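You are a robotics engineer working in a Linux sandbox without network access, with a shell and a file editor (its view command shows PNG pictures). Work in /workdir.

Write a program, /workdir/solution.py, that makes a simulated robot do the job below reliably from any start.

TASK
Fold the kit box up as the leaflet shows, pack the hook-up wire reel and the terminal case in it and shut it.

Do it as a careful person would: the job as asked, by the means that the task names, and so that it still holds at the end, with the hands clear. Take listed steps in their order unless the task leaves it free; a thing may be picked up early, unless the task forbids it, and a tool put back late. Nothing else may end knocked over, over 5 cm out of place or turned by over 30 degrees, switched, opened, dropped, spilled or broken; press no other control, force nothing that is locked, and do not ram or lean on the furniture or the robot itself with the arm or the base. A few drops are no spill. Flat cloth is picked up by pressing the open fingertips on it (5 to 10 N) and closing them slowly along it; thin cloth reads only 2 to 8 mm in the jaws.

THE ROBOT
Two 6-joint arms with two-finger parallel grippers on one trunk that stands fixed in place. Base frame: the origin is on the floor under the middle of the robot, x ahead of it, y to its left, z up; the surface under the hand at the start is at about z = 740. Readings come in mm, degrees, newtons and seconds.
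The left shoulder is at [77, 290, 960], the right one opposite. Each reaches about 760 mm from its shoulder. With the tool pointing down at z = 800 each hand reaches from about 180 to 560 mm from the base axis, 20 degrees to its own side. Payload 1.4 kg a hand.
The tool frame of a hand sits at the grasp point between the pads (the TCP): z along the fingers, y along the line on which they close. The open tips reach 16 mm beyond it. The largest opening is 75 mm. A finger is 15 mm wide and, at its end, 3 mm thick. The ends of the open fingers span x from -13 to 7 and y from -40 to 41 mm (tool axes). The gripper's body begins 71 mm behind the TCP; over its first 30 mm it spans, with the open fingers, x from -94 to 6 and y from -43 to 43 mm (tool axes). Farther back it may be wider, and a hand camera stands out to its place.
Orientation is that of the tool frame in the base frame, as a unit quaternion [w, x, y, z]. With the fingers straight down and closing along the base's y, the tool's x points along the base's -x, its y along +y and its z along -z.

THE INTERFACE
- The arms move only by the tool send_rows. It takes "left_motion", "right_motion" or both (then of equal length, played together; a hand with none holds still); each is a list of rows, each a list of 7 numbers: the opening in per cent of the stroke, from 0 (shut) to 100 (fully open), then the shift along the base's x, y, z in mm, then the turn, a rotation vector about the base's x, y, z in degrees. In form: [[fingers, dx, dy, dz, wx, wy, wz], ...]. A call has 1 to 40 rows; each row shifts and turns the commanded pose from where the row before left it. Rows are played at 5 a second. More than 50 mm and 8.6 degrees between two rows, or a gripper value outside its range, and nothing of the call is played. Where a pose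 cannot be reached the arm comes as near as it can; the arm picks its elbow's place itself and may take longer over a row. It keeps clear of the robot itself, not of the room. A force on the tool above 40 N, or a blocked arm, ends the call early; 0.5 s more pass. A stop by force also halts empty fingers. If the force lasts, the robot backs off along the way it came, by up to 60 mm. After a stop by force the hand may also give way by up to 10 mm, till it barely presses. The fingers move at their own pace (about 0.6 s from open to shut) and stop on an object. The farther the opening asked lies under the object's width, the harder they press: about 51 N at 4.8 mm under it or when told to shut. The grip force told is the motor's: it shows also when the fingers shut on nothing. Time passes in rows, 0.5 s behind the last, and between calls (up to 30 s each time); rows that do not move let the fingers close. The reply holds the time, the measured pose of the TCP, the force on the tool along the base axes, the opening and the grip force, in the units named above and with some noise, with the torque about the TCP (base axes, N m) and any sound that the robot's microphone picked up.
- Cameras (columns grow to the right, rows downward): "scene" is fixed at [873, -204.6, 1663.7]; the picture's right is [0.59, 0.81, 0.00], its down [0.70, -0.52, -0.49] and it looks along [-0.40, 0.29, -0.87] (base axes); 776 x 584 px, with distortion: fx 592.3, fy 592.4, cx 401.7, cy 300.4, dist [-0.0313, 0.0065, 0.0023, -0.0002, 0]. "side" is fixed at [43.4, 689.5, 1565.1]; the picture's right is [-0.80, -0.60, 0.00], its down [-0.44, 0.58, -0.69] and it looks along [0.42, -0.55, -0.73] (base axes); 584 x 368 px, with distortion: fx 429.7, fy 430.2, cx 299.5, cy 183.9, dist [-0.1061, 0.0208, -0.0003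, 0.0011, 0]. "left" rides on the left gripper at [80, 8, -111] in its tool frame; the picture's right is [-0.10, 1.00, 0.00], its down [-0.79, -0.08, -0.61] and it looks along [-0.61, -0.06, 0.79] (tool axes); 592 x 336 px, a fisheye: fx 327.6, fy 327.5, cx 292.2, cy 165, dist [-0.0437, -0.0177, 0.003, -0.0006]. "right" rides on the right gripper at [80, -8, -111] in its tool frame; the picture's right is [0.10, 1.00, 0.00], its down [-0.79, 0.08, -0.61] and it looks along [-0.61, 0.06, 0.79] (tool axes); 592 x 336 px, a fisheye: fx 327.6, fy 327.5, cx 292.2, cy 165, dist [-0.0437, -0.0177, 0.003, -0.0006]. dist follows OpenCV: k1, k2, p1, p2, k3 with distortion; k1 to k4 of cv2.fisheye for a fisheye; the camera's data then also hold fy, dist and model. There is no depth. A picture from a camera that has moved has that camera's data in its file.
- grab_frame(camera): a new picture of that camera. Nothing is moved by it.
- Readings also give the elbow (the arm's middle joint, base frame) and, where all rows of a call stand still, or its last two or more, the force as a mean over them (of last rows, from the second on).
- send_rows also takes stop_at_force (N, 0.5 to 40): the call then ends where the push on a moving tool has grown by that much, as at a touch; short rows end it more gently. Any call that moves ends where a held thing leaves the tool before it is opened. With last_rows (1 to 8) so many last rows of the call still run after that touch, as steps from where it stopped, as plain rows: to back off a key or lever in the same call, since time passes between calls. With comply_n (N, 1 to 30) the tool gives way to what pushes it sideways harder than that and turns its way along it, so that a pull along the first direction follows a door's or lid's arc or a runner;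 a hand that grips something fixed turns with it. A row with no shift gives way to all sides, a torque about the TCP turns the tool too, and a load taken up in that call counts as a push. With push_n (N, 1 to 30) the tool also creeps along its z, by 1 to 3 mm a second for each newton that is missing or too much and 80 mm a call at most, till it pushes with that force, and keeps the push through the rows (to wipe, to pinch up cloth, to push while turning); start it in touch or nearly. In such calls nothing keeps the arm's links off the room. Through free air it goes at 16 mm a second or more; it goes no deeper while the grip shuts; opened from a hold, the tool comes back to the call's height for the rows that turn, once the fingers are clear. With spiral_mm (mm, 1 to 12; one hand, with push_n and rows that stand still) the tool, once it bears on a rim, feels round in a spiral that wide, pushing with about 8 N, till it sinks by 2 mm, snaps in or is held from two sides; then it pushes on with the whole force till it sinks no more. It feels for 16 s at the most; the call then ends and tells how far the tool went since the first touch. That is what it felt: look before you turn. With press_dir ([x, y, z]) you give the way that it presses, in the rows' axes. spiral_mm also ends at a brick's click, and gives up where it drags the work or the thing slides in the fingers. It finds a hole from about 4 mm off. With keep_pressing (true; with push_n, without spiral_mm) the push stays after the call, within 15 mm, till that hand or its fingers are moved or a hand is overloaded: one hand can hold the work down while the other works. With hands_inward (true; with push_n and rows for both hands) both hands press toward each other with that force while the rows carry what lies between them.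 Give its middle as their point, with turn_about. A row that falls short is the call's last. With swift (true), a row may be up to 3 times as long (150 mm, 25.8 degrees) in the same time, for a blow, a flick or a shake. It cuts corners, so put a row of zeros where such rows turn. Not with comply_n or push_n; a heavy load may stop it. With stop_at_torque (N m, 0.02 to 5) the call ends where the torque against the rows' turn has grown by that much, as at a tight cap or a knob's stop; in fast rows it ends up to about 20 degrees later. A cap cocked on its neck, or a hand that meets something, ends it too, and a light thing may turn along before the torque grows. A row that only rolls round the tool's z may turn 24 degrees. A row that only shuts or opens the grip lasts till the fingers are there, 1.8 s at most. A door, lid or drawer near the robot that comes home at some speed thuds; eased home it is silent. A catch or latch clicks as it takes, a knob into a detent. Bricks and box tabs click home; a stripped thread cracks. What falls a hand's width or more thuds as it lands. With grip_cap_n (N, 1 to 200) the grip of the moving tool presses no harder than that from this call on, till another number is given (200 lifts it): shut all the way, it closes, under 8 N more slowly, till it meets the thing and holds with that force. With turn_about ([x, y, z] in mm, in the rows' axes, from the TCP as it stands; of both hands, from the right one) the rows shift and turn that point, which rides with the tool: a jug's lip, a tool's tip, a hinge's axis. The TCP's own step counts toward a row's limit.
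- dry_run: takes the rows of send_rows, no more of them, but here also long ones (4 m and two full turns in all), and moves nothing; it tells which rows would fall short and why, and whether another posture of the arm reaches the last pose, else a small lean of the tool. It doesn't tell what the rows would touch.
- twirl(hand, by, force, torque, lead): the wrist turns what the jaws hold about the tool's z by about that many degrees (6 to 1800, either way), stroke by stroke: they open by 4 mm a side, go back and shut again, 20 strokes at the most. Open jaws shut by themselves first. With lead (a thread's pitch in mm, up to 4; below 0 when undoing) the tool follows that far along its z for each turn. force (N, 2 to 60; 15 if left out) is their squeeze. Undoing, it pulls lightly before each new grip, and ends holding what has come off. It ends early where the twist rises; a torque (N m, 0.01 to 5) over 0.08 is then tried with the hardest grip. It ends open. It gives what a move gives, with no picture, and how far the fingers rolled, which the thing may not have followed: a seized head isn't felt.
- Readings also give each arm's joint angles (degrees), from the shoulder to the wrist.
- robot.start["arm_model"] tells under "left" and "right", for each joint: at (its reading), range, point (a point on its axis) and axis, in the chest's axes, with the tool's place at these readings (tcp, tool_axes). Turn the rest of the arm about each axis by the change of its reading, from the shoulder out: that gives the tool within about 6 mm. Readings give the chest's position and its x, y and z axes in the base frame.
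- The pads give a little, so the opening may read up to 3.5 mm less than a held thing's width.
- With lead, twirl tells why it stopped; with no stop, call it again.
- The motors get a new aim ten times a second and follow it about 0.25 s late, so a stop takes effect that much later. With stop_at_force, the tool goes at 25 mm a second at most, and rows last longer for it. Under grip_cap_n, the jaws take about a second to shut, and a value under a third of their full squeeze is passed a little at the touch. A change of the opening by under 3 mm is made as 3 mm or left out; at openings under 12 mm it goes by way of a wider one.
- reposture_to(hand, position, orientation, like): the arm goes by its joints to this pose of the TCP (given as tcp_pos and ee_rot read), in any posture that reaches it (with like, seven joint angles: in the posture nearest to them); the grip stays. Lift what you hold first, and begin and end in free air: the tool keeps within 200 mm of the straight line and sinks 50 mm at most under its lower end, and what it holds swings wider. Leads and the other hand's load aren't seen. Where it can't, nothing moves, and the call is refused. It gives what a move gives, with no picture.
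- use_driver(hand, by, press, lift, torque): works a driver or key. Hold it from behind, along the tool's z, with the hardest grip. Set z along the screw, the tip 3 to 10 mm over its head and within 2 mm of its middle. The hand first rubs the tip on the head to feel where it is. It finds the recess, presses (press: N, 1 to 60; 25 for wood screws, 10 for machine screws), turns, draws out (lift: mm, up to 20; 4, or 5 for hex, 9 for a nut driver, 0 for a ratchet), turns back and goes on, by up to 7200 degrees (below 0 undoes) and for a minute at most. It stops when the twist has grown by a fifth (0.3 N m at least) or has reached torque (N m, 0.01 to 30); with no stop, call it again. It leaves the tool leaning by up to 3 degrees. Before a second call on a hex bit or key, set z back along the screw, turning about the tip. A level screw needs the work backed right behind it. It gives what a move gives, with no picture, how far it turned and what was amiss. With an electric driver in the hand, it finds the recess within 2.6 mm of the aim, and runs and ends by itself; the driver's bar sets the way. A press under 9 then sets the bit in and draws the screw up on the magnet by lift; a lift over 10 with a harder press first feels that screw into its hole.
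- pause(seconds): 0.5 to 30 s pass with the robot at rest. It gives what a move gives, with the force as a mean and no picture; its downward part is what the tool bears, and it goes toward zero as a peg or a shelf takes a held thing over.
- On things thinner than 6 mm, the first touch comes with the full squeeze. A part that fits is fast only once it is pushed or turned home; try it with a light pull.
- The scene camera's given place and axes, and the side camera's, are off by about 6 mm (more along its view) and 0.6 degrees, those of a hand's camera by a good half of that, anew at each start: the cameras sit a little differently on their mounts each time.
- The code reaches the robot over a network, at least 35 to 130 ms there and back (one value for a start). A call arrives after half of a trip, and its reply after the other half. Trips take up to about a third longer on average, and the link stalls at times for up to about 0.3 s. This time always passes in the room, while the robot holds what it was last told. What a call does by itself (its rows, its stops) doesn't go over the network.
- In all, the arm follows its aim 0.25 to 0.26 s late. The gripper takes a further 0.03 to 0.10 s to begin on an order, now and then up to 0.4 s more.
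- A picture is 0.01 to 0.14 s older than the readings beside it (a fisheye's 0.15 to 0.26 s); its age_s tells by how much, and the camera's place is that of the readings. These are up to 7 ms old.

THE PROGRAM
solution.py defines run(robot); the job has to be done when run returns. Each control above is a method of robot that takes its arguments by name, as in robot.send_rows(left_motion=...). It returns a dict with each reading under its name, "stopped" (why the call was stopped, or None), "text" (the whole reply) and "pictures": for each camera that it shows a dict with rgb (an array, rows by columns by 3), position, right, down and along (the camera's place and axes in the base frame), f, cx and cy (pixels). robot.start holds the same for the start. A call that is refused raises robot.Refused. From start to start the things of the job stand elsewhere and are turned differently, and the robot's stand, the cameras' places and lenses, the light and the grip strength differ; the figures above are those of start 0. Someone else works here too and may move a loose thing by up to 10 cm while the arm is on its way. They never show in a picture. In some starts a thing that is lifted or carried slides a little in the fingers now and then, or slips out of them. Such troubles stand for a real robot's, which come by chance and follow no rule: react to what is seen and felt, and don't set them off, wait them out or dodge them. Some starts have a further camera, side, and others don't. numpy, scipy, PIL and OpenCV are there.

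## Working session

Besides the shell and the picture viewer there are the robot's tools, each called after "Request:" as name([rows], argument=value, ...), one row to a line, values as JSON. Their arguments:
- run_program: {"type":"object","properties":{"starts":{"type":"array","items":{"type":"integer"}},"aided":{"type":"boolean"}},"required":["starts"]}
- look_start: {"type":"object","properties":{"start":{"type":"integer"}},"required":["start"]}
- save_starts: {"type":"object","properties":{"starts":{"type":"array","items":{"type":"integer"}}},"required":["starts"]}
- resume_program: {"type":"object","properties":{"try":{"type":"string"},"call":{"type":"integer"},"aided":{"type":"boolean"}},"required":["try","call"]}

Start 0 reads:
time: 0.0
left_tcp_pos: [310.2, 121.6, 953.4]
left_ee_rot: [0.002, 0.003, 1.0, -0.006]
left_contact_force: [0.4, -0.2, 0.2]
left_wrist_torque: [0.02, 0.0, 0.0]
left_gripper_width: 75.0
left_gripper_force: 0.0
left_joint angles: [31.0, 15.5, 0.0, 92.9, 71.0, 89.5, 30.7]
left_elbow: [138.1, 252.9, 1213.9]
right_tcp_pos: [305.0, -134.9, 952.6]
right_ee_rot: [-0.002, -0.001, 1.0, 0.003]
right_contact_force: [0.4, 0.2, -0.2]
right_wrist_torque: [0.03, -0.04, -0.02]
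right_gripper_width: 75.0
right_gripper_force: 0.0
right_joint angles: [29.6, 13.5, 0.0, 95.7, 70.8, 89.6, 29.5]
right_elbow: [131.0, -260.0, 1216.8]
chest position: [-0.1, 0.2, 960.1]
chest axes: [[1.0, 0.0, 0.0], [0.0, 1.0, 0.0], [0.0, 0.0, 1.0]]
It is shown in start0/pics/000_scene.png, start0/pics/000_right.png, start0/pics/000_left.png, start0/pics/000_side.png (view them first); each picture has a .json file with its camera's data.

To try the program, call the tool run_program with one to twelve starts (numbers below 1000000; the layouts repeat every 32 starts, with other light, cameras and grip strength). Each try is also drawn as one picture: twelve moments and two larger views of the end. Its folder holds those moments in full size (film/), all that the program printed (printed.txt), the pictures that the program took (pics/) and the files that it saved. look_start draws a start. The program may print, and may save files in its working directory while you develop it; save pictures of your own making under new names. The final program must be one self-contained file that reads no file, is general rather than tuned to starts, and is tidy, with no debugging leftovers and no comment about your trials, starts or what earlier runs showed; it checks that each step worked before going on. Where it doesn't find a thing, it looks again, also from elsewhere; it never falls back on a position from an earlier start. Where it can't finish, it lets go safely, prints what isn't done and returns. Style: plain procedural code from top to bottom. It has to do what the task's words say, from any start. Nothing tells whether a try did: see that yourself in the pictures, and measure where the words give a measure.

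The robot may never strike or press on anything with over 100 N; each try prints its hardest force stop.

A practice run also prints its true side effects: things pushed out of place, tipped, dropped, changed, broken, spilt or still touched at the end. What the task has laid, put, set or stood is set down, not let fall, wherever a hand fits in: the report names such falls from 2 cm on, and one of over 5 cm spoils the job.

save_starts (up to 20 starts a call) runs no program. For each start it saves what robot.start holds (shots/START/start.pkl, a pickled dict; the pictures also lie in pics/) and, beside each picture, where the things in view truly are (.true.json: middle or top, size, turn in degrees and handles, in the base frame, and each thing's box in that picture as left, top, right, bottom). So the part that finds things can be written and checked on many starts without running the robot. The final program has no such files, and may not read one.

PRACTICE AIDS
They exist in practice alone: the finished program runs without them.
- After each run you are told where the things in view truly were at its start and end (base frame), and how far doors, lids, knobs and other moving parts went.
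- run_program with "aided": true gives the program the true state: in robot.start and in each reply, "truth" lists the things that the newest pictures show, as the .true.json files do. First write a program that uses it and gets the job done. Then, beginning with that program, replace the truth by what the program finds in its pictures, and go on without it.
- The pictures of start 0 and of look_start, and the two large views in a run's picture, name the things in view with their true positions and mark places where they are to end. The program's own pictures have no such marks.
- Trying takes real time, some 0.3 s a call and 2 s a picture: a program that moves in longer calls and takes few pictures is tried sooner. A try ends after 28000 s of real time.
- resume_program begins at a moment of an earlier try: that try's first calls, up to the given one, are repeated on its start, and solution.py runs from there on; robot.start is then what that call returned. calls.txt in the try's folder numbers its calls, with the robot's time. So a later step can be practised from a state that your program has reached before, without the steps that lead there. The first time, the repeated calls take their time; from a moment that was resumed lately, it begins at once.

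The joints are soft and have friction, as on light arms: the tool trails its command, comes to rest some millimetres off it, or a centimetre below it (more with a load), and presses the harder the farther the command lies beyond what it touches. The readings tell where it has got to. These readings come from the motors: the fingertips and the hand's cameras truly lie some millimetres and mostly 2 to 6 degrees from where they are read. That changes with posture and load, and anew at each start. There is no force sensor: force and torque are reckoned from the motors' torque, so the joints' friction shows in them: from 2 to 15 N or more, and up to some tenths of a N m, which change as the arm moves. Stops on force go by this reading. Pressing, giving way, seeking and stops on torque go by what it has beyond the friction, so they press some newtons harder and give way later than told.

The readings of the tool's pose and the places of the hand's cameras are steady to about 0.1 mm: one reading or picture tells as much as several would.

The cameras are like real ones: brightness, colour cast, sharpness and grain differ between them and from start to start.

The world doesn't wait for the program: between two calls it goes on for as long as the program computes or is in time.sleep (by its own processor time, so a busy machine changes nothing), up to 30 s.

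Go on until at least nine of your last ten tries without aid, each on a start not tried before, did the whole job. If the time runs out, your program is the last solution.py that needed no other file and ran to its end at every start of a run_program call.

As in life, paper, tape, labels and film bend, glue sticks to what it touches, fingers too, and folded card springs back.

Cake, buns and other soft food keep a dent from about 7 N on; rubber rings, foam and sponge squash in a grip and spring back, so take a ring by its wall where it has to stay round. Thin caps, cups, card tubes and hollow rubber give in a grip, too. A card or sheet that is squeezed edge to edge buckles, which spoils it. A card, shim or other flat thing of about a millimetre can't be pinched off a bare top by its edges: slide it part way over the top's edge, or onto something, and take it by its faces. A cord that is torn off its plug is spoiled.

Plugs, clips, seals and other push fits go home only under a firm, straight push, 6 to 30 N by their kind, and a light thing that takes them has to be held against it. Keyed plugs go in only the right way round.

```bash
cd /workdir; ls -laR . | head -50; cat start0/pics/*.json; nproc; free -g; python3 -c "import cv2, scipy, numpy; print(cv2.__version__, scipy.__version__, numpy.__version__)"
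```

```text
.:
total 16
drwxr-xr-x  4 agent agent 4096 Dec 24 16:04 .
drwxr-xr-x 22 root  root  4096 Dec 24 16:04 ..
drwxr-xr-x  2 agent agent 4096 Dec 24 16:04 pics
drwxr-xr-x  3 agent agent 4096 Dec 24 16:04 start0

./pics:
total 8
drwxr-xr-x 2 agent agent 4096 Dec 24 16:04 .
drwxr-xr-x 4 agent agent 4096 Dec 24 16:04 ..

./start0:
total 12
drwxr-xr-x 3 agent agent 4096 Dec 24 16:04 .
drwxr-xr-x 4 agent agent 4096 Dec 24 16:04 ..
drwxr-xr-x 2 agent agent 4096 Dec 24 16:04 pics

./start0/pics:
total 1500
drwxr-xr-x 2 agent agent   4096 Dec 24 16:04 .
drwxr-xr-x 3 agent agent   4096 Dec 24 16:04 ..
-rw-r--r-- 1 agent agent    272 Jan  1  1970 000_left.json
-rw-r--r-- 1 agent agent 279662 Jan  1  1970 000_left.png
-rw-r--r-- 1 agent agent    274 Jan  1  1970 000_right.json
-rw-r--r-- 1 agent agent 272400 Jan  1  1970 000_right.png
-rw-r--r-- 1 agent agent    269 Jan  1  1970 000_scene.json
-rw-r--r-- 1 agent agent 613230 Jan  1  1970 000_scene.png
-rw-r--r-- 1 agent agent    274 Jan  1  1970 000_side.json
-rw-r--r-- 1 agent agent 338356 Jan  1  1970 000_side.png
{"position": [229.8, 131.0, 1063.7], "right": [0.102, 0.9947, -0.0118], "down": [0.7851, -0.0733, 0.615], "along": [0.6109, -0.072, -0.7885], "f": 327.6, "cx": 292.2, "cy": 165.0, "fy": 327.5, "dist": [-0.0437, -0.0177, 0.003, -0.0006], "model": "fisheye", "age_s": 0.168}{"position": [225.2, -144.0, 1063.6], "right": [-0.0986, 0.9951, 0.0055], "down": [0.7889, 0.0748, 0.6099], "along": [0.6066, 0.0644, -0.7924], "f": 327.6, "cx": 292.2, "cy": 165.0, "fy": 327.5, "dist": [-0.0437, -0.0177, 0.003, -0.0006], "model": "fisheye", "age_s": 0.235}{"position": [873.0, -204.6, 1663.7], "right": [0.5919, 0.806, 0.0], "down": [0.7026, -0.5159, -0.49], "along": [-0.395, 0.29, -0.8717], "f": 592.3, "cx": 401.7, "cy": 300.4, "fy":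 592.4, "dist": [-0.0313, 0.0065, 0.0023, -0.0002, 0], "model": "radial", "age_s": 0.103}{"position": [43.4, 689.5, 1565.1], "right": [-0.7963, -0.6048, 0.0], "down": [-0.4395, 0.5787, -0.687], "along": [0.4155, -0.5471, -0.7267], "f": 429.7, "cx": 299.5, "cy": 183.9, "fy": 430.2, "dist": [-0.1061, 0.0208, -0.0003, 0.0011, 0], "model": "radial", "age_s": 0.058}2
               total        used        free      shared  buff/cache   available
Mem:               3           0           3           0           0           3
Swap:              0           0           0
4.12.0 1.16.1 2.3.5
```

View /workdir/start0/pics/000_scene.png

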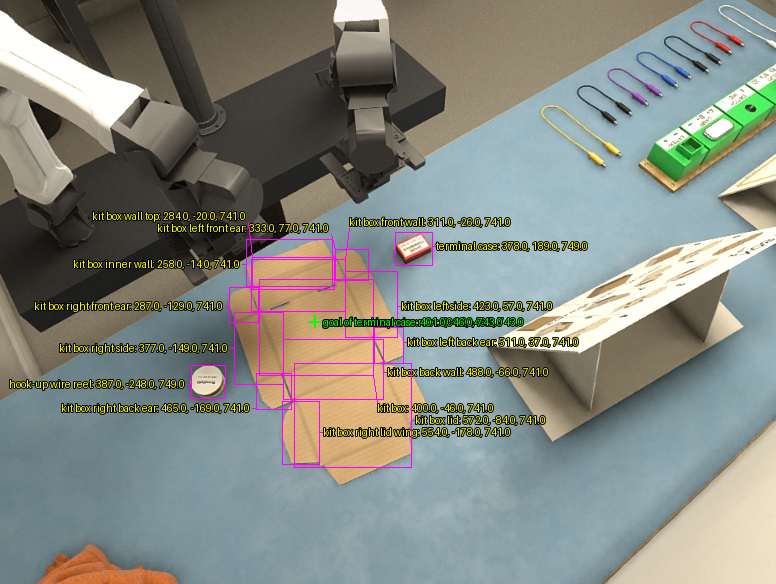

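View /workdir/start0/pics/000_right.png

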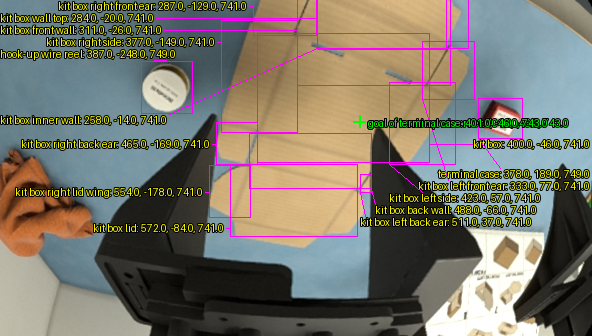

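View /workdir/start0/pics/000_left.png

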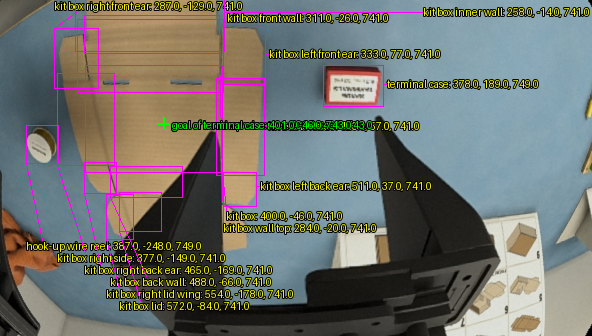

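View /workdir/start0/pics/000_side.png

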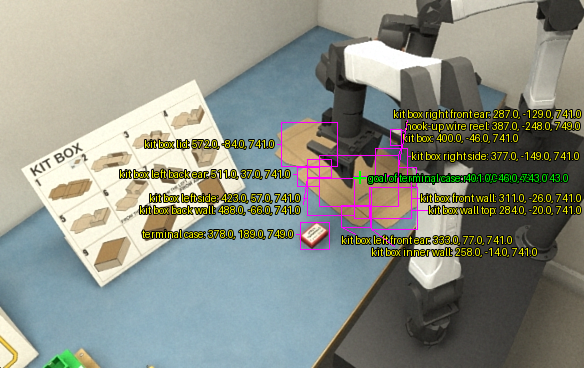

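Request:
save_starts(starts=[0,1,2,3,4,5,6,7,8,9,10,11,12,13,14,15])

```text
shots/0: start.pkl, pics/000_scene.true.json, pics/000_right.true.json, pics/000_left.true.json, pics/000_side.true.json
shots/1: start.pkl, pics/000_scene.true.json, pics/000_right.true.json, pics/000_left.true.json, pics/000_side.true.json
shots/2: start.pkl, pics/000_scene.true.json, pics/000_right.true.json, pics/000_left.true.json, pics/000_side.true.json
shots/3: start.pkl, pics/000_scene.true.json, pics/000_right.true.json, pics/000_left.true.json, pics/000_side.true.json
shots/4: start.pkl, pics/000_scene.true.json, pics/000_right.true.json, pics/000_left.true.json, pics/000_side.true.json
shots/5: start.pkl, pics/000_scene.true.json, pics/000_right.true.json, pics/000_left.true.json, pics/000_side.true.json
shots/6: start.pkl, pics/000_scene.true.json, pics/000_right.true.json, pics/000_left.true.json, pics/000_side.true.json
shots/7: start.pkl, pics/000_scene.true.json, pics/000_right.true.json, pics/000_left.true.json, pics/000_side.true.json
shots/8: start.pkl, pics/000_scene.true.json, pics/000_right.true.json, pics/000_left.true.json, pics/000_side.true.json
shots/9: start.pkl, pics/000_scene.true.json, pics/000_right.true.json, pics/000_left.true.json, pics/000_side.true.json
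shots/10: start.pkl, pics/000_scene.true.json, pics/000_right.true.json, pics/000_left.true.json, pics/000_side.true.json
shots/11: start.pkl, pics/000_scene.true.json, pics/000_right.true.json, pics/000_left.true.json, pics/000_side.true.json
shots/12: start.pkl, pics/000_scene.true.json, pics/000_right.true.json, pics/000_left.true.json, pics/000_side.true.json
shots/13: start.pkl, pics/000_scene.true.json, pics/000_right.true.json, pics/000_left.true.json, pics/000_side.true.json
shots/14: start.pkl, pics/000_scene.true.json, pics/000_right.true.json, pics/000_left.true.json, pics/000_side.true.json
shots/15: start.pkl, pics/000_scene.true.json, pics/000_right.true.json, pics/000_left.true.json, pics/000_side.true.json
```

```bash
cd /workdir; ls -R shots/0 shots/1; cat shots/0/pics/000_scene.true.json; python3 -c "
import pickle
d=pickle.load(open('shots/0/start.pkl','rb'))
for k,v in d.items():
    if k=='pictures':
        for c,p in v.items(): print(c,{a:(b if a!='rgb' else b.shape) for a,b in p.items()})
    else: print(k,v)
"
```

```text
shots/0:
pics
start.pkl

shots/0/pics:
000_left.json
000_left.png
000_left.true.json
000_right.json
000_right.png
000_right.true.json
000_scene.json
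000_scene.png
000_scene.true.json
000_side.json
000_side.png
000_side.true.json

shots/1:
pics
start.pkl

shots/1/pics:
000_left.json
000_left.png
000_left.true.json
000_right.json
000_right.png
000_right.true.json
000_scene.json
000_scene.png
000_scene.true.json
000_side.json
000_side.png
000_side.true.json
{"time_s": 0.0, "things": [{"name": "kit box", "centre": [400.0, -46.0, 741.0], "size": [163.0, 133.0, 3.0], "yaw": -103.0, "tilt": 0, "foot_top_z": [740.0, 743.0], "box": [259, 279, 373, 375]}, {"name": "hook-up wire reel", "centre": [387.0, -248.0, 749.0], "size": [52.0, 52.0, 18.0], "yaw": -128.0, "tilt": 0, "foot_top_z": [740.0, 758.0], "box": [191, 365, 225, 398]}, {"name": "kit box inside", "top": [401.0, -46.0, 743.0], "size": [136.0, 96.0], "yaw": -103.0}, {"name": "terminal case", "centre": [378.0, 189.0, 749.0], "size": [58.0, 40.0, 18.0], "yaw": -97.0, "tilt": 0, "foot_top_z": [740.0, 758.0], "box": [395, 232, 432, 265]}, {"name": "kit box right front ear", "centre": [287.0, -129.0, 741.0], "handles": [[265.0, -120.0, 741.0]], "moves": "turns", "axis": [0.22, 0.98, 0.0], "pivot": [315.0, -136.0, 741.0], "now": -0.0, "shut_open": [90.0, 0.0], "box": [229, 287, 258, 322]}, {"name": "kit box left front ear", "centre": [333.0, 77.0, 741.0], "handles": [[308.0, 73.0, 741.0]], "moves": "turns", "axis": [0.22, 0.98, 0.0], "pivot": [361.0, 71.0, 741.0], "now": -0.0, "shut_open": [90.0, 0.0], "box": [335, 249, 368, 280]}, {"name": "kit box right side", "centre": [377.0, -149.0, 741.0], "moves": "turns", "axis": [-0.98, 0.22, 0.0], "pivot": [382.0, -126.0, 741.0], "now": -0.0, "shut_open": [90.0, 0.0], "box": [234, 312, 283, 384]}, {"name": "kit box front wall", "centre": [311.0, -26.0, 741.0], "moves": "turns", "axis": [0.22, 0.98, 0.0], "pivot": [335.0, -31.0, 741.0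], "now": -0.0, "shut_open": [90.0, 0.0], "box": [251, 259, 345, 311]}, {"name": "kit box wall top", "centre": [284.0, -20.0, 741.0], "moves": "turns", "axis": [0.22, 0.98, 0.0], "pivot": [288.0, -21.0, 741.0], "now": -0.0, "shut_open": [90.0, 0.0], "box": [252, 257, 334, 289]}, {"name": "kit box inner wall", "centre": [258.0, -14.0, 741.0], "handles": [[243.0, -11.0, 741.0]], "moves": "turns", "axis": [0.22, 0.98, 0.0], "pivot": [281.0, -20.0, 741.0], "now": 0.0, "shut_open": [90.0, 0.0], "box": [246, 239, 332, 286]}, {"name": "kit box left side", "centre": [423.0, 57.0, 741.0], "moves": "turns", "axis": [0.98, -0.22, 0.0], "pivot": [418.0, 34.0, 741.0], "now": -0.0, "shut_open": [90.0, 0.0], "box": [345, 271, 397, 337]}, {"name": "kit box right back ear", "centre": [465.0, -169.0, 741.0], "handles": [[486.0, -169.0, 741.0]], "moves": "turns", "axis": [-0.22, -0.98, 0.0], "pivot": [438.0, -163.0, 741.0], "now": 0.0, "shut_open": [90.0, 0.0], "box": [256, 373, 291, 409]}, {"name": "kit box back wall", "centre": [488.0, -66.0, 741.0], "moves": "turns", "axis": [-0.22, -0.98, 0.0], "pivot": [465.0, -60.0, 741.0], "now": -0.0, "shut_open": [90.0, 0.0], "box": [283, 339, 383, 399]}, {"name": "kit box left back ear", "centre": [511.0, 37.0, 741.0], "handles": [[529.0, 23.0, 741.0]], "moves": "turns", "axis": [-0.22, -0.98, 0.0], "pivot": [485.0, 44.0, 741.0], "now": 0.0, "shut_open": [90.0, 0.0], "box": [374, 327, 403, 363]}, {"name": "kit box right lid wing", "centre": [554.0, -178.0, 741.0], "handles": [[562.0, -194.0, 741.0]], "moves": "turns", "axis": [-0.98, 0.22, 0.0], "pivot": [555.0, -160.0, 741.0], "now": 0.0, "shut_open": [90.0, 0.0], "box": [282, 401, 319, 464]}, {"name": "kit box lid", "centre": [572.0, -84.0, 741.0], "moves": "turns", "axis": [-0.22, -0.98, 0.0],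 "pivot": [512.0, -71.0, 741.0], "now": -0.0, "shut_open": [90.0, 0.0], "box": [294, 363, 411, 467]}]}stopped None
text time: 0.0
left_tcp_pos: [310.2, 121.6, 953.4]
left_ee_rot: [0.002, 0.003, 1.0, -0.006]
left_contact_force: [0.4, -0.2, 0.2]
left_wrist_torque: [0.02, 0.0, 0.0]
left_gripper_width: 75.0
left_gripper_force: 0.0
left_joint angles: [31.0, 15.5, 0.0, 92.9, 71.0, 89.5, 30.7]
left_elbow: [138.1, 252.9, 1213.9]
right_tcp_pos: [305.0, -134.9, 952.6]
right_ee_rot: [-0.002, -0.001, 1.0, 0.003]
right_contact_force: [0.4, 0.2, -0.2]
right_wrist_torque: [0.03, -0.04, -0.02]
right_gripper_width: 75.0
right_gripper_force: 0.0
right_joint angles: [29.6, 13.5, 0.0, 95.7, 70.8, 89.6, 29.5]
right_elbow: [131.0, -260.0, 1216.8]
chest position: [-0.1, 0.2, 960.1]
chest axes: [[1.0, 0.0, 0.0], [0.0, 1.0, 0.0], [0.0, 0.0, 1.0]]
time 0.0
left_tcp_pos [310.2, 121.6, 953.4]
left_ee_rot [0.002, 0.003, 1.0, -0.006]
left_contact_force [0.4, -0.2, 0.2]
left_wrist_torque [0.02, 0.0, 0.0]
left_gripper_width 75.0
left_gripper_force 0.0
left_joint angles [31.0, 15.5, 0.0, 92.9, 71.0, 89.5, 30.7]
left_elbow [138.1, 252.9, 1213.9]
right_tcp_pos [305.0, -134.9, 952.6]
right_ee_rot [-0.002, -0.001, 1.0, 0.003]
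right_contact_force [0.4, 0.2, -0.2]
right_wrist_torque [0.03, -0.04, -0.02]
right_gripper_width 75.0
right_gripper_force 0.0
right_joint angles [29.6, 13.5, 0.0, 95.7, 70.8, 89.6, 29.5]
right_elbow [131.0, -260.0, 1216.8]
chest position [-0.1, 0.2, 960.1]
chest axes [[1.0, 0.0, 0.0], [0.0, 1.0, 0.0], [0.0, 0.0, 1.0]]
scene {'position': array([ 873. , -204.6, 1663.7]), 'right': array([0.5919, 0.806 , 0.    ]), 'down': array([ 0.7026, -0.5159, -0.49  ]), 'along': array([-0.395 ,  0.29  , -0.8717]), 'f': 592.3, 'cx': 401.7, 'cy': 300.4, 'fy': 592.4, 'dist': array([-0.0313,  0.0065,  0.0023, -0.0002,  0.    ]), 'model': 'radial', 'age_s': 0.103, 'rgb': (584, 776, 3)}
right {'position': array([ 225.2, -144. , 1063.6]), 'right': array([-0.0986,  0.9951,  0.0055]), 'down': array([0.7889, 0.0748, 0.6099]), 'along': array([ 0.6066,  0.0644, -0.7924]), 'f': 327.6, 'cx': 292.2, 'cy': 165.0, 'fy': 327.5, 'dist': array([-0.0437, -0.0177,  0.003 , -0.0006]), 'model': 'fisheye', 'age_s': 0.235, 'rgb': (336, 592, 3)}
left {'position': array([ 229.8,  131. , 1063.7]), 'right': array([ 0.102 ,  0.9947, -0.0118]), 'down': array([ 0.7851, -0.0733,  0.615 ]), 'along': array([ 0.6109, -0.072 , -0.7885]), 'f': 327.6, 'cx': 292.2, 'cy': 165.0, 'fy': 327.5, 'dist': array([-0.0437, -0.0177,  0.003 , -0.0006]), 'model': 'fisheye', 'age_s': 0.168, 'rgb': (336, 592, 3)}
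side {'position': array([  43.4,  689.5, 1565.1]), 'right': array([-0.7963, -0.6048,  0.    ]), 'down': array([-0.4395,  0.5787, -0.687 ]), 'along': array([ 0.4155, -0.5471, -0.7267]), 'f': 429.7, 'cx': 299.5, 'cy': 183.9, 'fy': 430.2, 'dist': array([-0.1061,  0.0208, -0.0003,  0.0011,  0.    ]), 'model': 'radial', 'age_s': 0.058, 'rgb': (368, 584, 3)}
arm_model {'left': {'at': [30.98, 15.55, 0.0, 92.92, 71.05, 89.52, 30.73], 'range': [[-148.0, 173.0], [-88.0, 118.0], [0.0, 0.0], [2.0, 175.0], [-88.0, 88.0], [2.0, 178.0], [-118.0, 118.0]], 'point': [[60.0, 300.0, -40.9], [77.1, 289.7, 0.0], [77.1, 289.7, 0.0], [137.8, 253.3, 254.3], [353.3, 123.9, 233.6], [387.7, 103.2, 160.0], [354.0, 123.2, 124.3]], 'axis': [[0.0, 0.0, -1.0], [0.5148, 0.8573, 0.0], [0.0, 0.0, 0.0], [0.5148, 0.8573, 0.0], [0.5148, 0.8573, 0.0], [0.8573, -0.5147, 0.0084], [-0.003, 0.0115, 0.9999]], 'slides': [False, False, False, False, False, False, False], 'tcp': [310.4, 121.8, -6.8], 'tool_axes': [[-1.0, 0.0045, -0.003], [0.0045, 0.9999, -0.0115], [0.003, -0.0115, -0.9999]]}, 'right': {'at': [29.56, 13.49, 0.0, 95.67, 70.84, 89.63, 29.49], 'range': [[-148.0, 173.0], [-88.0, 118.0], [0.0, 0.0], [2.0, 175.0], [-88.0, 88.0], [2.0, 178.0], [-118.0, 118.0]], 'point': [[60.0, -300.0, -40.9], [77.4, -290.1, 0.0], [77.4, -290.1, 0.0], [131.0, -259.7, 256.7], [349.4, -135.9, 233.0], [383.8, -116.4, 159.0], [349.3, -135.7, 123.7]], 'axis': [[0.0, 0.0, 1.0], [-0.4933, 0.8699, 0.0], [0.0, 0.0, 0.0], [-0.4933, 0.8699, 0.0], [-0.4933, 0.8699, 0.0], [-0.8699, -0.4933, 0.0], [-0.0032, 0.0057, -1.0]], 'slides': [False, False, False, False, False, False, False], 'tcp': [304.9, -135.0, -7.2], 'tool_axes': [[-1.0, -0.0012, 0.0032], [-0.0012, 1.0, 0.0057], [-0.0032, 0.0057, -1.0]]}}
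```

Request:
save_starts(starts=[16,17,18,19,20,21,22,23,24,25,26,27,28,29,30,31])

```text
shots/16: start.pkl, pics/000_scene.true.json, pics/000_right.true.json, pics/000_left.true.json, pics/000_side.true.json
shots/17: start.pkl, pics/000_scene.true.json, pics/000_right.true.json, pics/000_left.true.json, pics/000_side.true.json
shots/18: start.pkl, pics/000_scene.true.json, pics/000_right.true.json, pics/000_left.true.json, pics/000_side.true.json
shots/19: start.pkl, pics/000_scene.true.json, pics/000_right.true.json, pics/000_left.true.json, pics/000_side.true.json
shots/20: start.pkl, pics/000_scene.true.json, pics/000_right.true.json, pics/000_left.true.json, pics/000_side.true.json
shots/21: start.pkl, pics/000_scene.true.json, pics/000_right.true.json, pics/000_left.true.json, pics/000_side.true.json
shots/22: start.pkl, pics/000_scene.true.json, pics/000_right.true.json, pics/000_left.true.json, pics/000_side.true.json
shots/23: start.pkl, pics/000_scene.true.json, pics/000_right.true.json, pics/000_left.true.json, pics/000_side.true.json
shots/24: start.pkl, pics/000_scene.true.json, pics/000_right.true.json, pics/000_left.true.json, pics/000_side.true.json
shots/25: start.pkl, pics/000_scene.true.json, pics/000_right.true.json, pics/000_left.true.json, pics/000_side.true.json
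shots/26: start.pkl, pics/000_scene.true.json, pics/000_right.true.json, pics/000_left.true.json, pics/000_side.true.json
shots/27: start.pkl, pics/000_scene.true.json, pics/000_right.true.json, pics/000_left.true.json, pics/000_side.true.json
shots/28: start.pkl, pics/000_scene.true.json, pics/000_right.true.json, pics/000_left.true.json, pics/000_side.true.json
shots/29: start.pkl, pics/000_scene.true.json, pics/000_right.true.json, pics/000_left.true.json, pics/000_side.true.json
shots/30: start.pkl, pics/000_scene.true.json, pics/000_right.true.json, pics/000_left.true.json, pics/000_side.true.json
shots/31: start.pkl, pics/000_scene.true.json, pics/000_right.true.json, pics/000_left.true.json, pics/000_side.true.json
```

```bash
cd /workdir; mkdir -p v; cat > mont.py <<'E'
import sys, cv2, numpy as np
def mont(files, out, cols=4, w=None, labels=None):
    ims=[cv2.imread(f) if isinstance(f,str) else f for f in files]
    if w is None: w=ims[0].shape[1]
    ims=[cv2.resize(i,(w,int(i.shape[0]*w/i.shape[1])),interpolation=cv2.INTER_AREA if w<i.shape[1] else cv2.INTER_CUBIC) for i in ims]
    h=max(i.shape[0] for i in ims)
    rows=(len(ims)+cols-1)//cols
    M=np.zeros((rows*h,cols*w,3),np.uint8)
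    for k,i in enumerate(ims):
        r,c=divmod(k,cols); M[r*h:r*h+i.shape[0],c*w:(c+1)*w]=i
        t=labels[k] if labels else (files[k].split('/')[-1] if isinstance(files[k],str) else str(k))
        cv2.putText(M,str(t),(c*w+4,r*h+16),0,0.5,(0,0,0),3); cv2.putText(M,str(t),(c*w+4,r*h+16),0,0.5,(0,255,255),1)
    cv2.imwrite(out,M)
if __name__=='__main__':
    mont(sys.argv[4:],sys.argv[1],int(sys.argv[2]),int(sys.argv[3]))
E
python3 -c "
from mont import mont
mont([f'shots/{i}/pics/000_scene.png' for i in range(16)],'v/a.png',4,500,list(range(16)))
mont([f'shots/{i}/pics/000_scene.png' for i in range(16,32)],'v/b.png',4,500,list(range(16,32)))
import json
for i in range(32):
    t=json.load(open(f'shots/{i}/pics/000_scene.true.json'))['things']
    print(i,[(x['name'],x.get('centre',x.get('top')),x['size'],x['yaw']) for x in t if 'size' in x])
"
```

```text
0 [('kit box', [400.0, -46.0, 741.0], [163.0, 133.0, 3.0], -103.0), ('hook-up wire reel', [387.0, -248.0, 749.0], [52.0, 52.0, 18.0], -128.0), ('kit box inside', [401.0, -46.0, 743.0], [136.0, 96.0], -103.0), ('terminal case', [378.0, 189.0, 749.0], [58.0, 40.0, 18.0], -97.0)]
1 [('kit box', [411.0, -123.0, 741.0], [163.0, 133.0, 3.0], -124.0), ('hook-up wire reel', [291.0, -289.0, 749.0], [52.0, 52.0, 18.0], -92.0), ('kit box inside', [413.0, -124.0, 743.0], [136.0, 96.0], -124.0), ('terminal case', [315.0, 158.0, 749.0], [58.0, 40.0, 18.0], -100.0)]
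2 [('kit box', [427.0, -41.0, 741.0], [163.0, 133.0, 3.0], -64.0), ('hook-up wire reel', [312.0, -229.0, 749.0], [52.0, 52.0, 18.0], -89.0), ('kit box inside', [428.0, -41.0, 743.0], [136.0, 96.0], -64.0), ('terminal case', [331.0, 216.0, 749.0], [58.0, 40.0, 18.0], -89.0)]
3 [('kit box', [396.0, 21.0, 741.0], [163.0, 133.0, 3.0], -74.0), ('hook-up wire reel', [307.0, -210.0, 749.0], [52.0, 52.0, 18.0], -103.0), ('kit box inside', [397.0, 21.0, 743.0], [136.0, 96.0], -74.0), ('terminal case', [303.0, 244.0, 749.0], [58.0, 40.0, 18.0], -55.0)]
4 [('kit box', [457.0, -38.0, 741.0], [163.0, 133.0, 3.0], -107.0), ('hook-up wire reel', [452.0, -239.0, 749.0], [52.0, 52.0, 18.0], -101.0), ('kit box inside', [458.0, -38.0, 743.0], [136.0, 96.0], -107.0), ('terminal case', [416.0, 273.0, 749.0], [58.0, 40.0, 18.0], -70.0)]
5 [('kit box', [433.0, 45.0, 741.0], [163.0, 133.0, 3.0], -103.0), ('hook-up wire reel', [353.0, -128.0, 749.0], [52.0, 52.0, 18.0], -95.0), ('kit box inside', [434.0, 45.0, 743.0], [136.0, 96.0], -103.0), ('terminal case', [318.0, 271.0, 749.0], [58.0, 40.0, 18.0], -81.0)]
6 [('kit box', [322.0, -133.0, 741.0], [163.0, 133.0, 3.0], -95.0), ('hook-up wire reel', [344.0, -319.0, 749.0], [52.0, 52.0, 18.0], -84.0), ('kit box inside', [324.0, -133.0, 743.0], [136.0, 96.0], -95.0), ('terminal case', [335.0, 183.0, 749.0], [58.0, 40.0, 18.0], -63.0)]
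7 [('kit box', [488.0, -53.0, 741.0], [163.0, 133.0, 3.0], -115.0), ('hook-up wire reel', [367.0, -246.0, 749.0], [52.0, 52.0, 18.0], -107.0), ('kit box inside', [490.0, -54.0, 743.0], [136.0, 96.0], -115.0), ('terminal case', [396.0, 218.0, 749.0], [58.0, 40.0, 18.0], -96.0)]
8 [('kit box', [358.0, -81.0, 741.0], [163.0, 133.0, 3.0], -85.0), ('hook-up wire reel', [370.0, -334.0, 749.0], [52.0, 52.0, 18.0], -76.0), ('kit box inside', [360.0, -81.0, 743.0], [136.0, 96.0], -85.0), ('terminal case', [393.0, 171.0, 749.0], [58.0, 40.0, 18.0], -74.0)]
9 [('kit box', [466.0, 83.0, 741.0], [163.0, 133.0, 3.0], -109.0), ('hook-up wire reel', [391.0, -109.0, 749.0], [52.0, 52.0, 18.0], -95.0), ('kit box inside', [468.0, 83.0, 743.0], [136.0, 96.0], -109.0), ('terminal case', [397.0, 383.0, 749.0], [58.0, 40.0, 18.0], -88.0)]
10 [('kit box', [432.0, 89.0, 741.0], [163.0, 133.0, 3.0], -55.0), ('hook-up wire reel', [287.0, -124.0, 749.0], [52.0, 52.0, 18.0], -93.0), ('kit box inside', [433.0, 90.0, 743.0], [136.0, 96.0], -55.0), ('terminal case', [299.0, 383.0, 749.0], [58.0, 40.0, 18.0], -73.0)]
11 [('kit box', [335.0, -8.0, 741.0], [163.0, 133.0, 3.0], -116.0), ('hook-up wire reel', [314.0, -240.0, 749.0], [52.0, 52.0, 18.0], -81.0), ('kit box inside', [337.0, -9.0, 743.0], [136.0, 96.0], -116.0), ('terminal case', [296.0, 277.0, 749.0], [58.0, 40.0, 18.0], -117.0)]
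12 [('kit box', [443.0, -77.0, 741.0], [163.0, 133.0, 3.0], -79.0), ('hook-up wire reel', [390.0, -268.0, 749.0], [52.0, 52.0, 18.0], -87.0), ('kit box inside', [445.0, -76.0, 743.0], [136.0, 96.0], -79.0), ('terminal case', [394.0, 233.0, 749.0], [58.0, 40.0, 18.0], -106.0)]
13 [('kit box', [452.0, -3.0, 741.0], [163.0, 133.0, 3.0], -64.0), ('hook-up wire reel', [389.0, -223.0, 749.0], [52.0, 52.0, 18.0], -105.0), ('kit box inside', [454.0, -2.0, 743.0], [136.0, 96.0], -64.0), ('terminal case', [405.0, 258.0, 749.0], [58.0, 40.0, 18.0], -104.0)]
14 [('kit box', [489.0, 126.0, 741.0], [163.0, 133.0, 3.0], -70.0), ('hook-up wire reel', [389.0, -149.0, 749.0], [52.0, 52.0, 18.0], -74.0), ('kit box inside', [490.0, 126.0, 743.0], [136.0, 96.0], -70.0), ('terminal case', [351.0, 279.0, 749.0], [58.0, 40.0, 18.0], -111.0)]
15 [('kit box', [420.0, -47.0, 741.0], [163.0, 133.0, 3.0], -106.0), ('hook-up wire reel', [369.0, -232.0, 749.0], [52.0, 52.0, 18.0], -72.0), ('kit box inside', [422.0, -47.0, 743.0], [136.0, 96.0], -106.0), ('terminal case', [379.0, 193.0, 749.0], [58.0, 40.0, 18.0], -117.0)]
16 [('kit box', [353.0, 162.0, 741.0], [163.0, 133.0, 3.0], -99.0), ('hook-up wire reel', [313.0, -76.0, 749.0], [52.0, 52.0, 18.0], -58.0), ('kit box inside', [355.0, 162.0, 743.0], [136.0, 96.0], -99.0), ('terminal case', [327.0, 367.0, 749.0], [58.0, 40.0, 18.0], -81.0)]
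17 [('kit box', [465.0, -31.0, 741.0], [163.0, 133.0, 3.0], -110.0), ('hook-up wire reel', [380.0, -242.0, 749.0], [52.0, 52.0, 18.0], -120.0), ('kit box inside', [466.0, -32.0, 743.0], [136.0, 96.0], -110.0), ('terminal case', [358.0, 195.0, 749.0], [58.0, 40.0, 18.0], -75.0)]
18 [('kit box', [414.0, -38.0, 741.0], [163.0, 133.0, 3.0], -103.0), ('hook-up wire reel', [304.0, -292.0, 749.0], [52.0, 52.0, 18.0], -126.0), ('kit box inside', [416.0, -38.0, 743.0], [136.0, 96.0], -103.0), ('terminal case', [326.0, 179.0, 749.0], [58.0, 40.0, 18.0], -86.0), ('yellow plug', [377.0, 584.0, 746.0], [12.0, 12.0, 50.0], -90.0), ('yellow plug', [377.0, 632.0, 746.0], [12.0, 12.0, 50.0], -90.0), ('black plug', [307.0, 696.0, 746.0], [12.0, 12.0, 50.0], -90.0)]
19 [('kit box', [436.0, -34.0, 741.0], [163.0, 133.0, 3.0], -81.0), ('hook-up wire reel', [320.0, -275.0, 749.0], [52.0, 52.0, 18.0], -62.0), ('kit box inside', [437.0, -34.0, 743.0], [136.0, 96.0], -81.0), ('terminal case', [303.0, 196.0, 749.0], [58.0, 40.0, 18.0], -104.0)]
20 [('kit box', [452.0, -39.0, 741.0], [163.0, 133.0, 3.0], -74.0), ('hook-up wire reel', [367.0, -229.0, 749.0], [52.0, 52.0, 18.0], -95.0), ('kit box inside', [454.0, -38.0, 743.0], [136.0, 96.0], -74.0), ('terminal case', [364.0, 194.0, 749.0], [58.0, 40.0, 18.0], -82.0)]
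21 [('kit box', [377.0, -117.0, 741.0], [163.0, 133.0, 3.0], -56.0), ('hook-up wire reel', [311.0, -328.0, 749.0], [52.0, 52.0, 18.0], -87.0), ('kit box inside', [379.0, -116.0, 743.0], [136.0, 96.0], -56.0), ('terminal case', [310.0, 181.0, 749.0], [58.0, 40.0, 18.0], -100.0)]
22 [('kit box', [358.0, 83.0, 741.0], [163.0, 133.0, 3.0], -106.0), ('hook-up wire reel', [303.0, -191.0, 749.0], [52.0, 52.0, 18.0], -103.0), ('kit box inside', [360.0, 83.0, 743.0], [136.0, 96.0], -106.0), ('terminal case', [343.0, 294.0, 749.0], [58.0, 40.0, 18.0], -91.0)]
23 [('kit box', [440.0, -22.0, 741.0], [163.0, 133.0, 3.0], -117.0), ('hook-up wire reel', [419.0, -236.0, 749.0], [52.0, 52.0, 18.0], -78.0), ('kit box inside', [442.0, -23.0, 743.0], [136.0, 96.0], -117.0), ('terminal case', [441.0, 265.0, 749.0], [58.0, 40.0, 18.0], -66.0)]
24 [('kit box', [358.0, 115.0, 741.0], [163.0, 133.0, 3.0], -107.0), ('hook-up wire reel', [303.0, -188.0, 749.0], [52.0, 52.0, 18.0], -74.0), ('kit box inside', [359.0, 115.0, 743.0], [136.0, 96.0], -107.0), ('terminal case', [301.0, 315.0, 749.0], [58.0, 40.0, 18.0], -85.0)]
25 [('kit box', [444.0, 25.0, 741.0], [163.0, 133.0, 3.0], -115.0), ('hook-up wire reel', [361.0, -179.0, 749.0], [52.0, 52.0, 18.0], -83.0), ('kit box inside', [445.0, 24.0, 743.0], [136.0, 96.0], -115.0), ('terminal case', [386.0, 272.0, 749.0], [58.0, 40.0, 18.0], -109.0)]
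26 [('kit box', [413.0, 110.0, 741.0], [163.0, 133.0, 3.0], -89.0), ('hook-up wire reel', [328.0, -179.0, 749.0], [52.0, 52.0, 18.0], -95.0), ('kit box inside', [414.0, 110.0, 743.0], [136.0, 96.0], -89.0), ('terminal case', [303.0, 286.0, 749.0], [58.0, 40.0, 18.0], -80.0)]
27 [('kit box', [397.0, -43.0, 741.0], [163.0, 133.0, 3.0], -50.0), ('hook-up wire reel', [379.0, -276.0, 749.0], [52.0, 52.0, 18.0], -78.0), ('kit box inside', [398.0, -42.0, 743.0], [136.0, 96.0], -50.0), ('terminal case', [382.0, 205.0, 749.0], [58.0, 40.0, 18.0], -96.0)]
28 [('kit box', [363.0, -56.0, 741.0], [163.0, 133.0, 3.0], -100.0), ('hook-up wire reel', [360.0, -267.0, 749.0], [52.0, 52.0, 18.0], -83.0), ('kit box inside', [365.0, -56.0, 743.0], [136.0, 96.0], -100.0), ('terminal case', [391.0, 222.0, 749.0], [58.0, 40.0, 18.0], -119.0), ('yellow plug', [427.0, 634.0, 746.0], [12.0, 12.0, 50.0], -90.0)]
29 [('kit box', [343.0, 55.0, 741.0], [163.0, 133.0, 3.0], -115.0), ('hook-up wire reel', [337.0, -143.0, 749.0], [52.0, 52.0, 18.0], -113.0), ('kit box inside', [344.0, 54.0, 743.0], [136.0, 96.0], -115.0), ('terminal case', [302.0, 286.0, 749.0], [58.0, 40.0, 18.0], -77.0)]
30 [('kit box', [344.0, 39.0, 741.0], [163.0, 133.0, 3.0], -122.0), ('hook-up wire reel', [293.0, -147.0, 749.0], [52.0, 52.0, 18.0], -105.0), ('kit box inside', [345.0, 38.0, 743.0], [136.0, 96.0], -122.0), ('terminal case', [292.0, 307.0, 749.0], [58.0, 40.0, 18.0], -122.0)]
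31 [('kit box', [424.0, 14.0, 741.0], [163.0, 133.0, 3.0], -103.0), ('hook-up wire reel', [290.0, -246.0, 749.0], [52.0, 52.0, 18.0], -111.0), ('kit box inside', [426.0, 14.0, 743.0], [136.0, 96.0], -103.0), ('terminal case', [311.0, 224.0, 749.0], [58.0, 40.0, 18.0], -86.0)]
```

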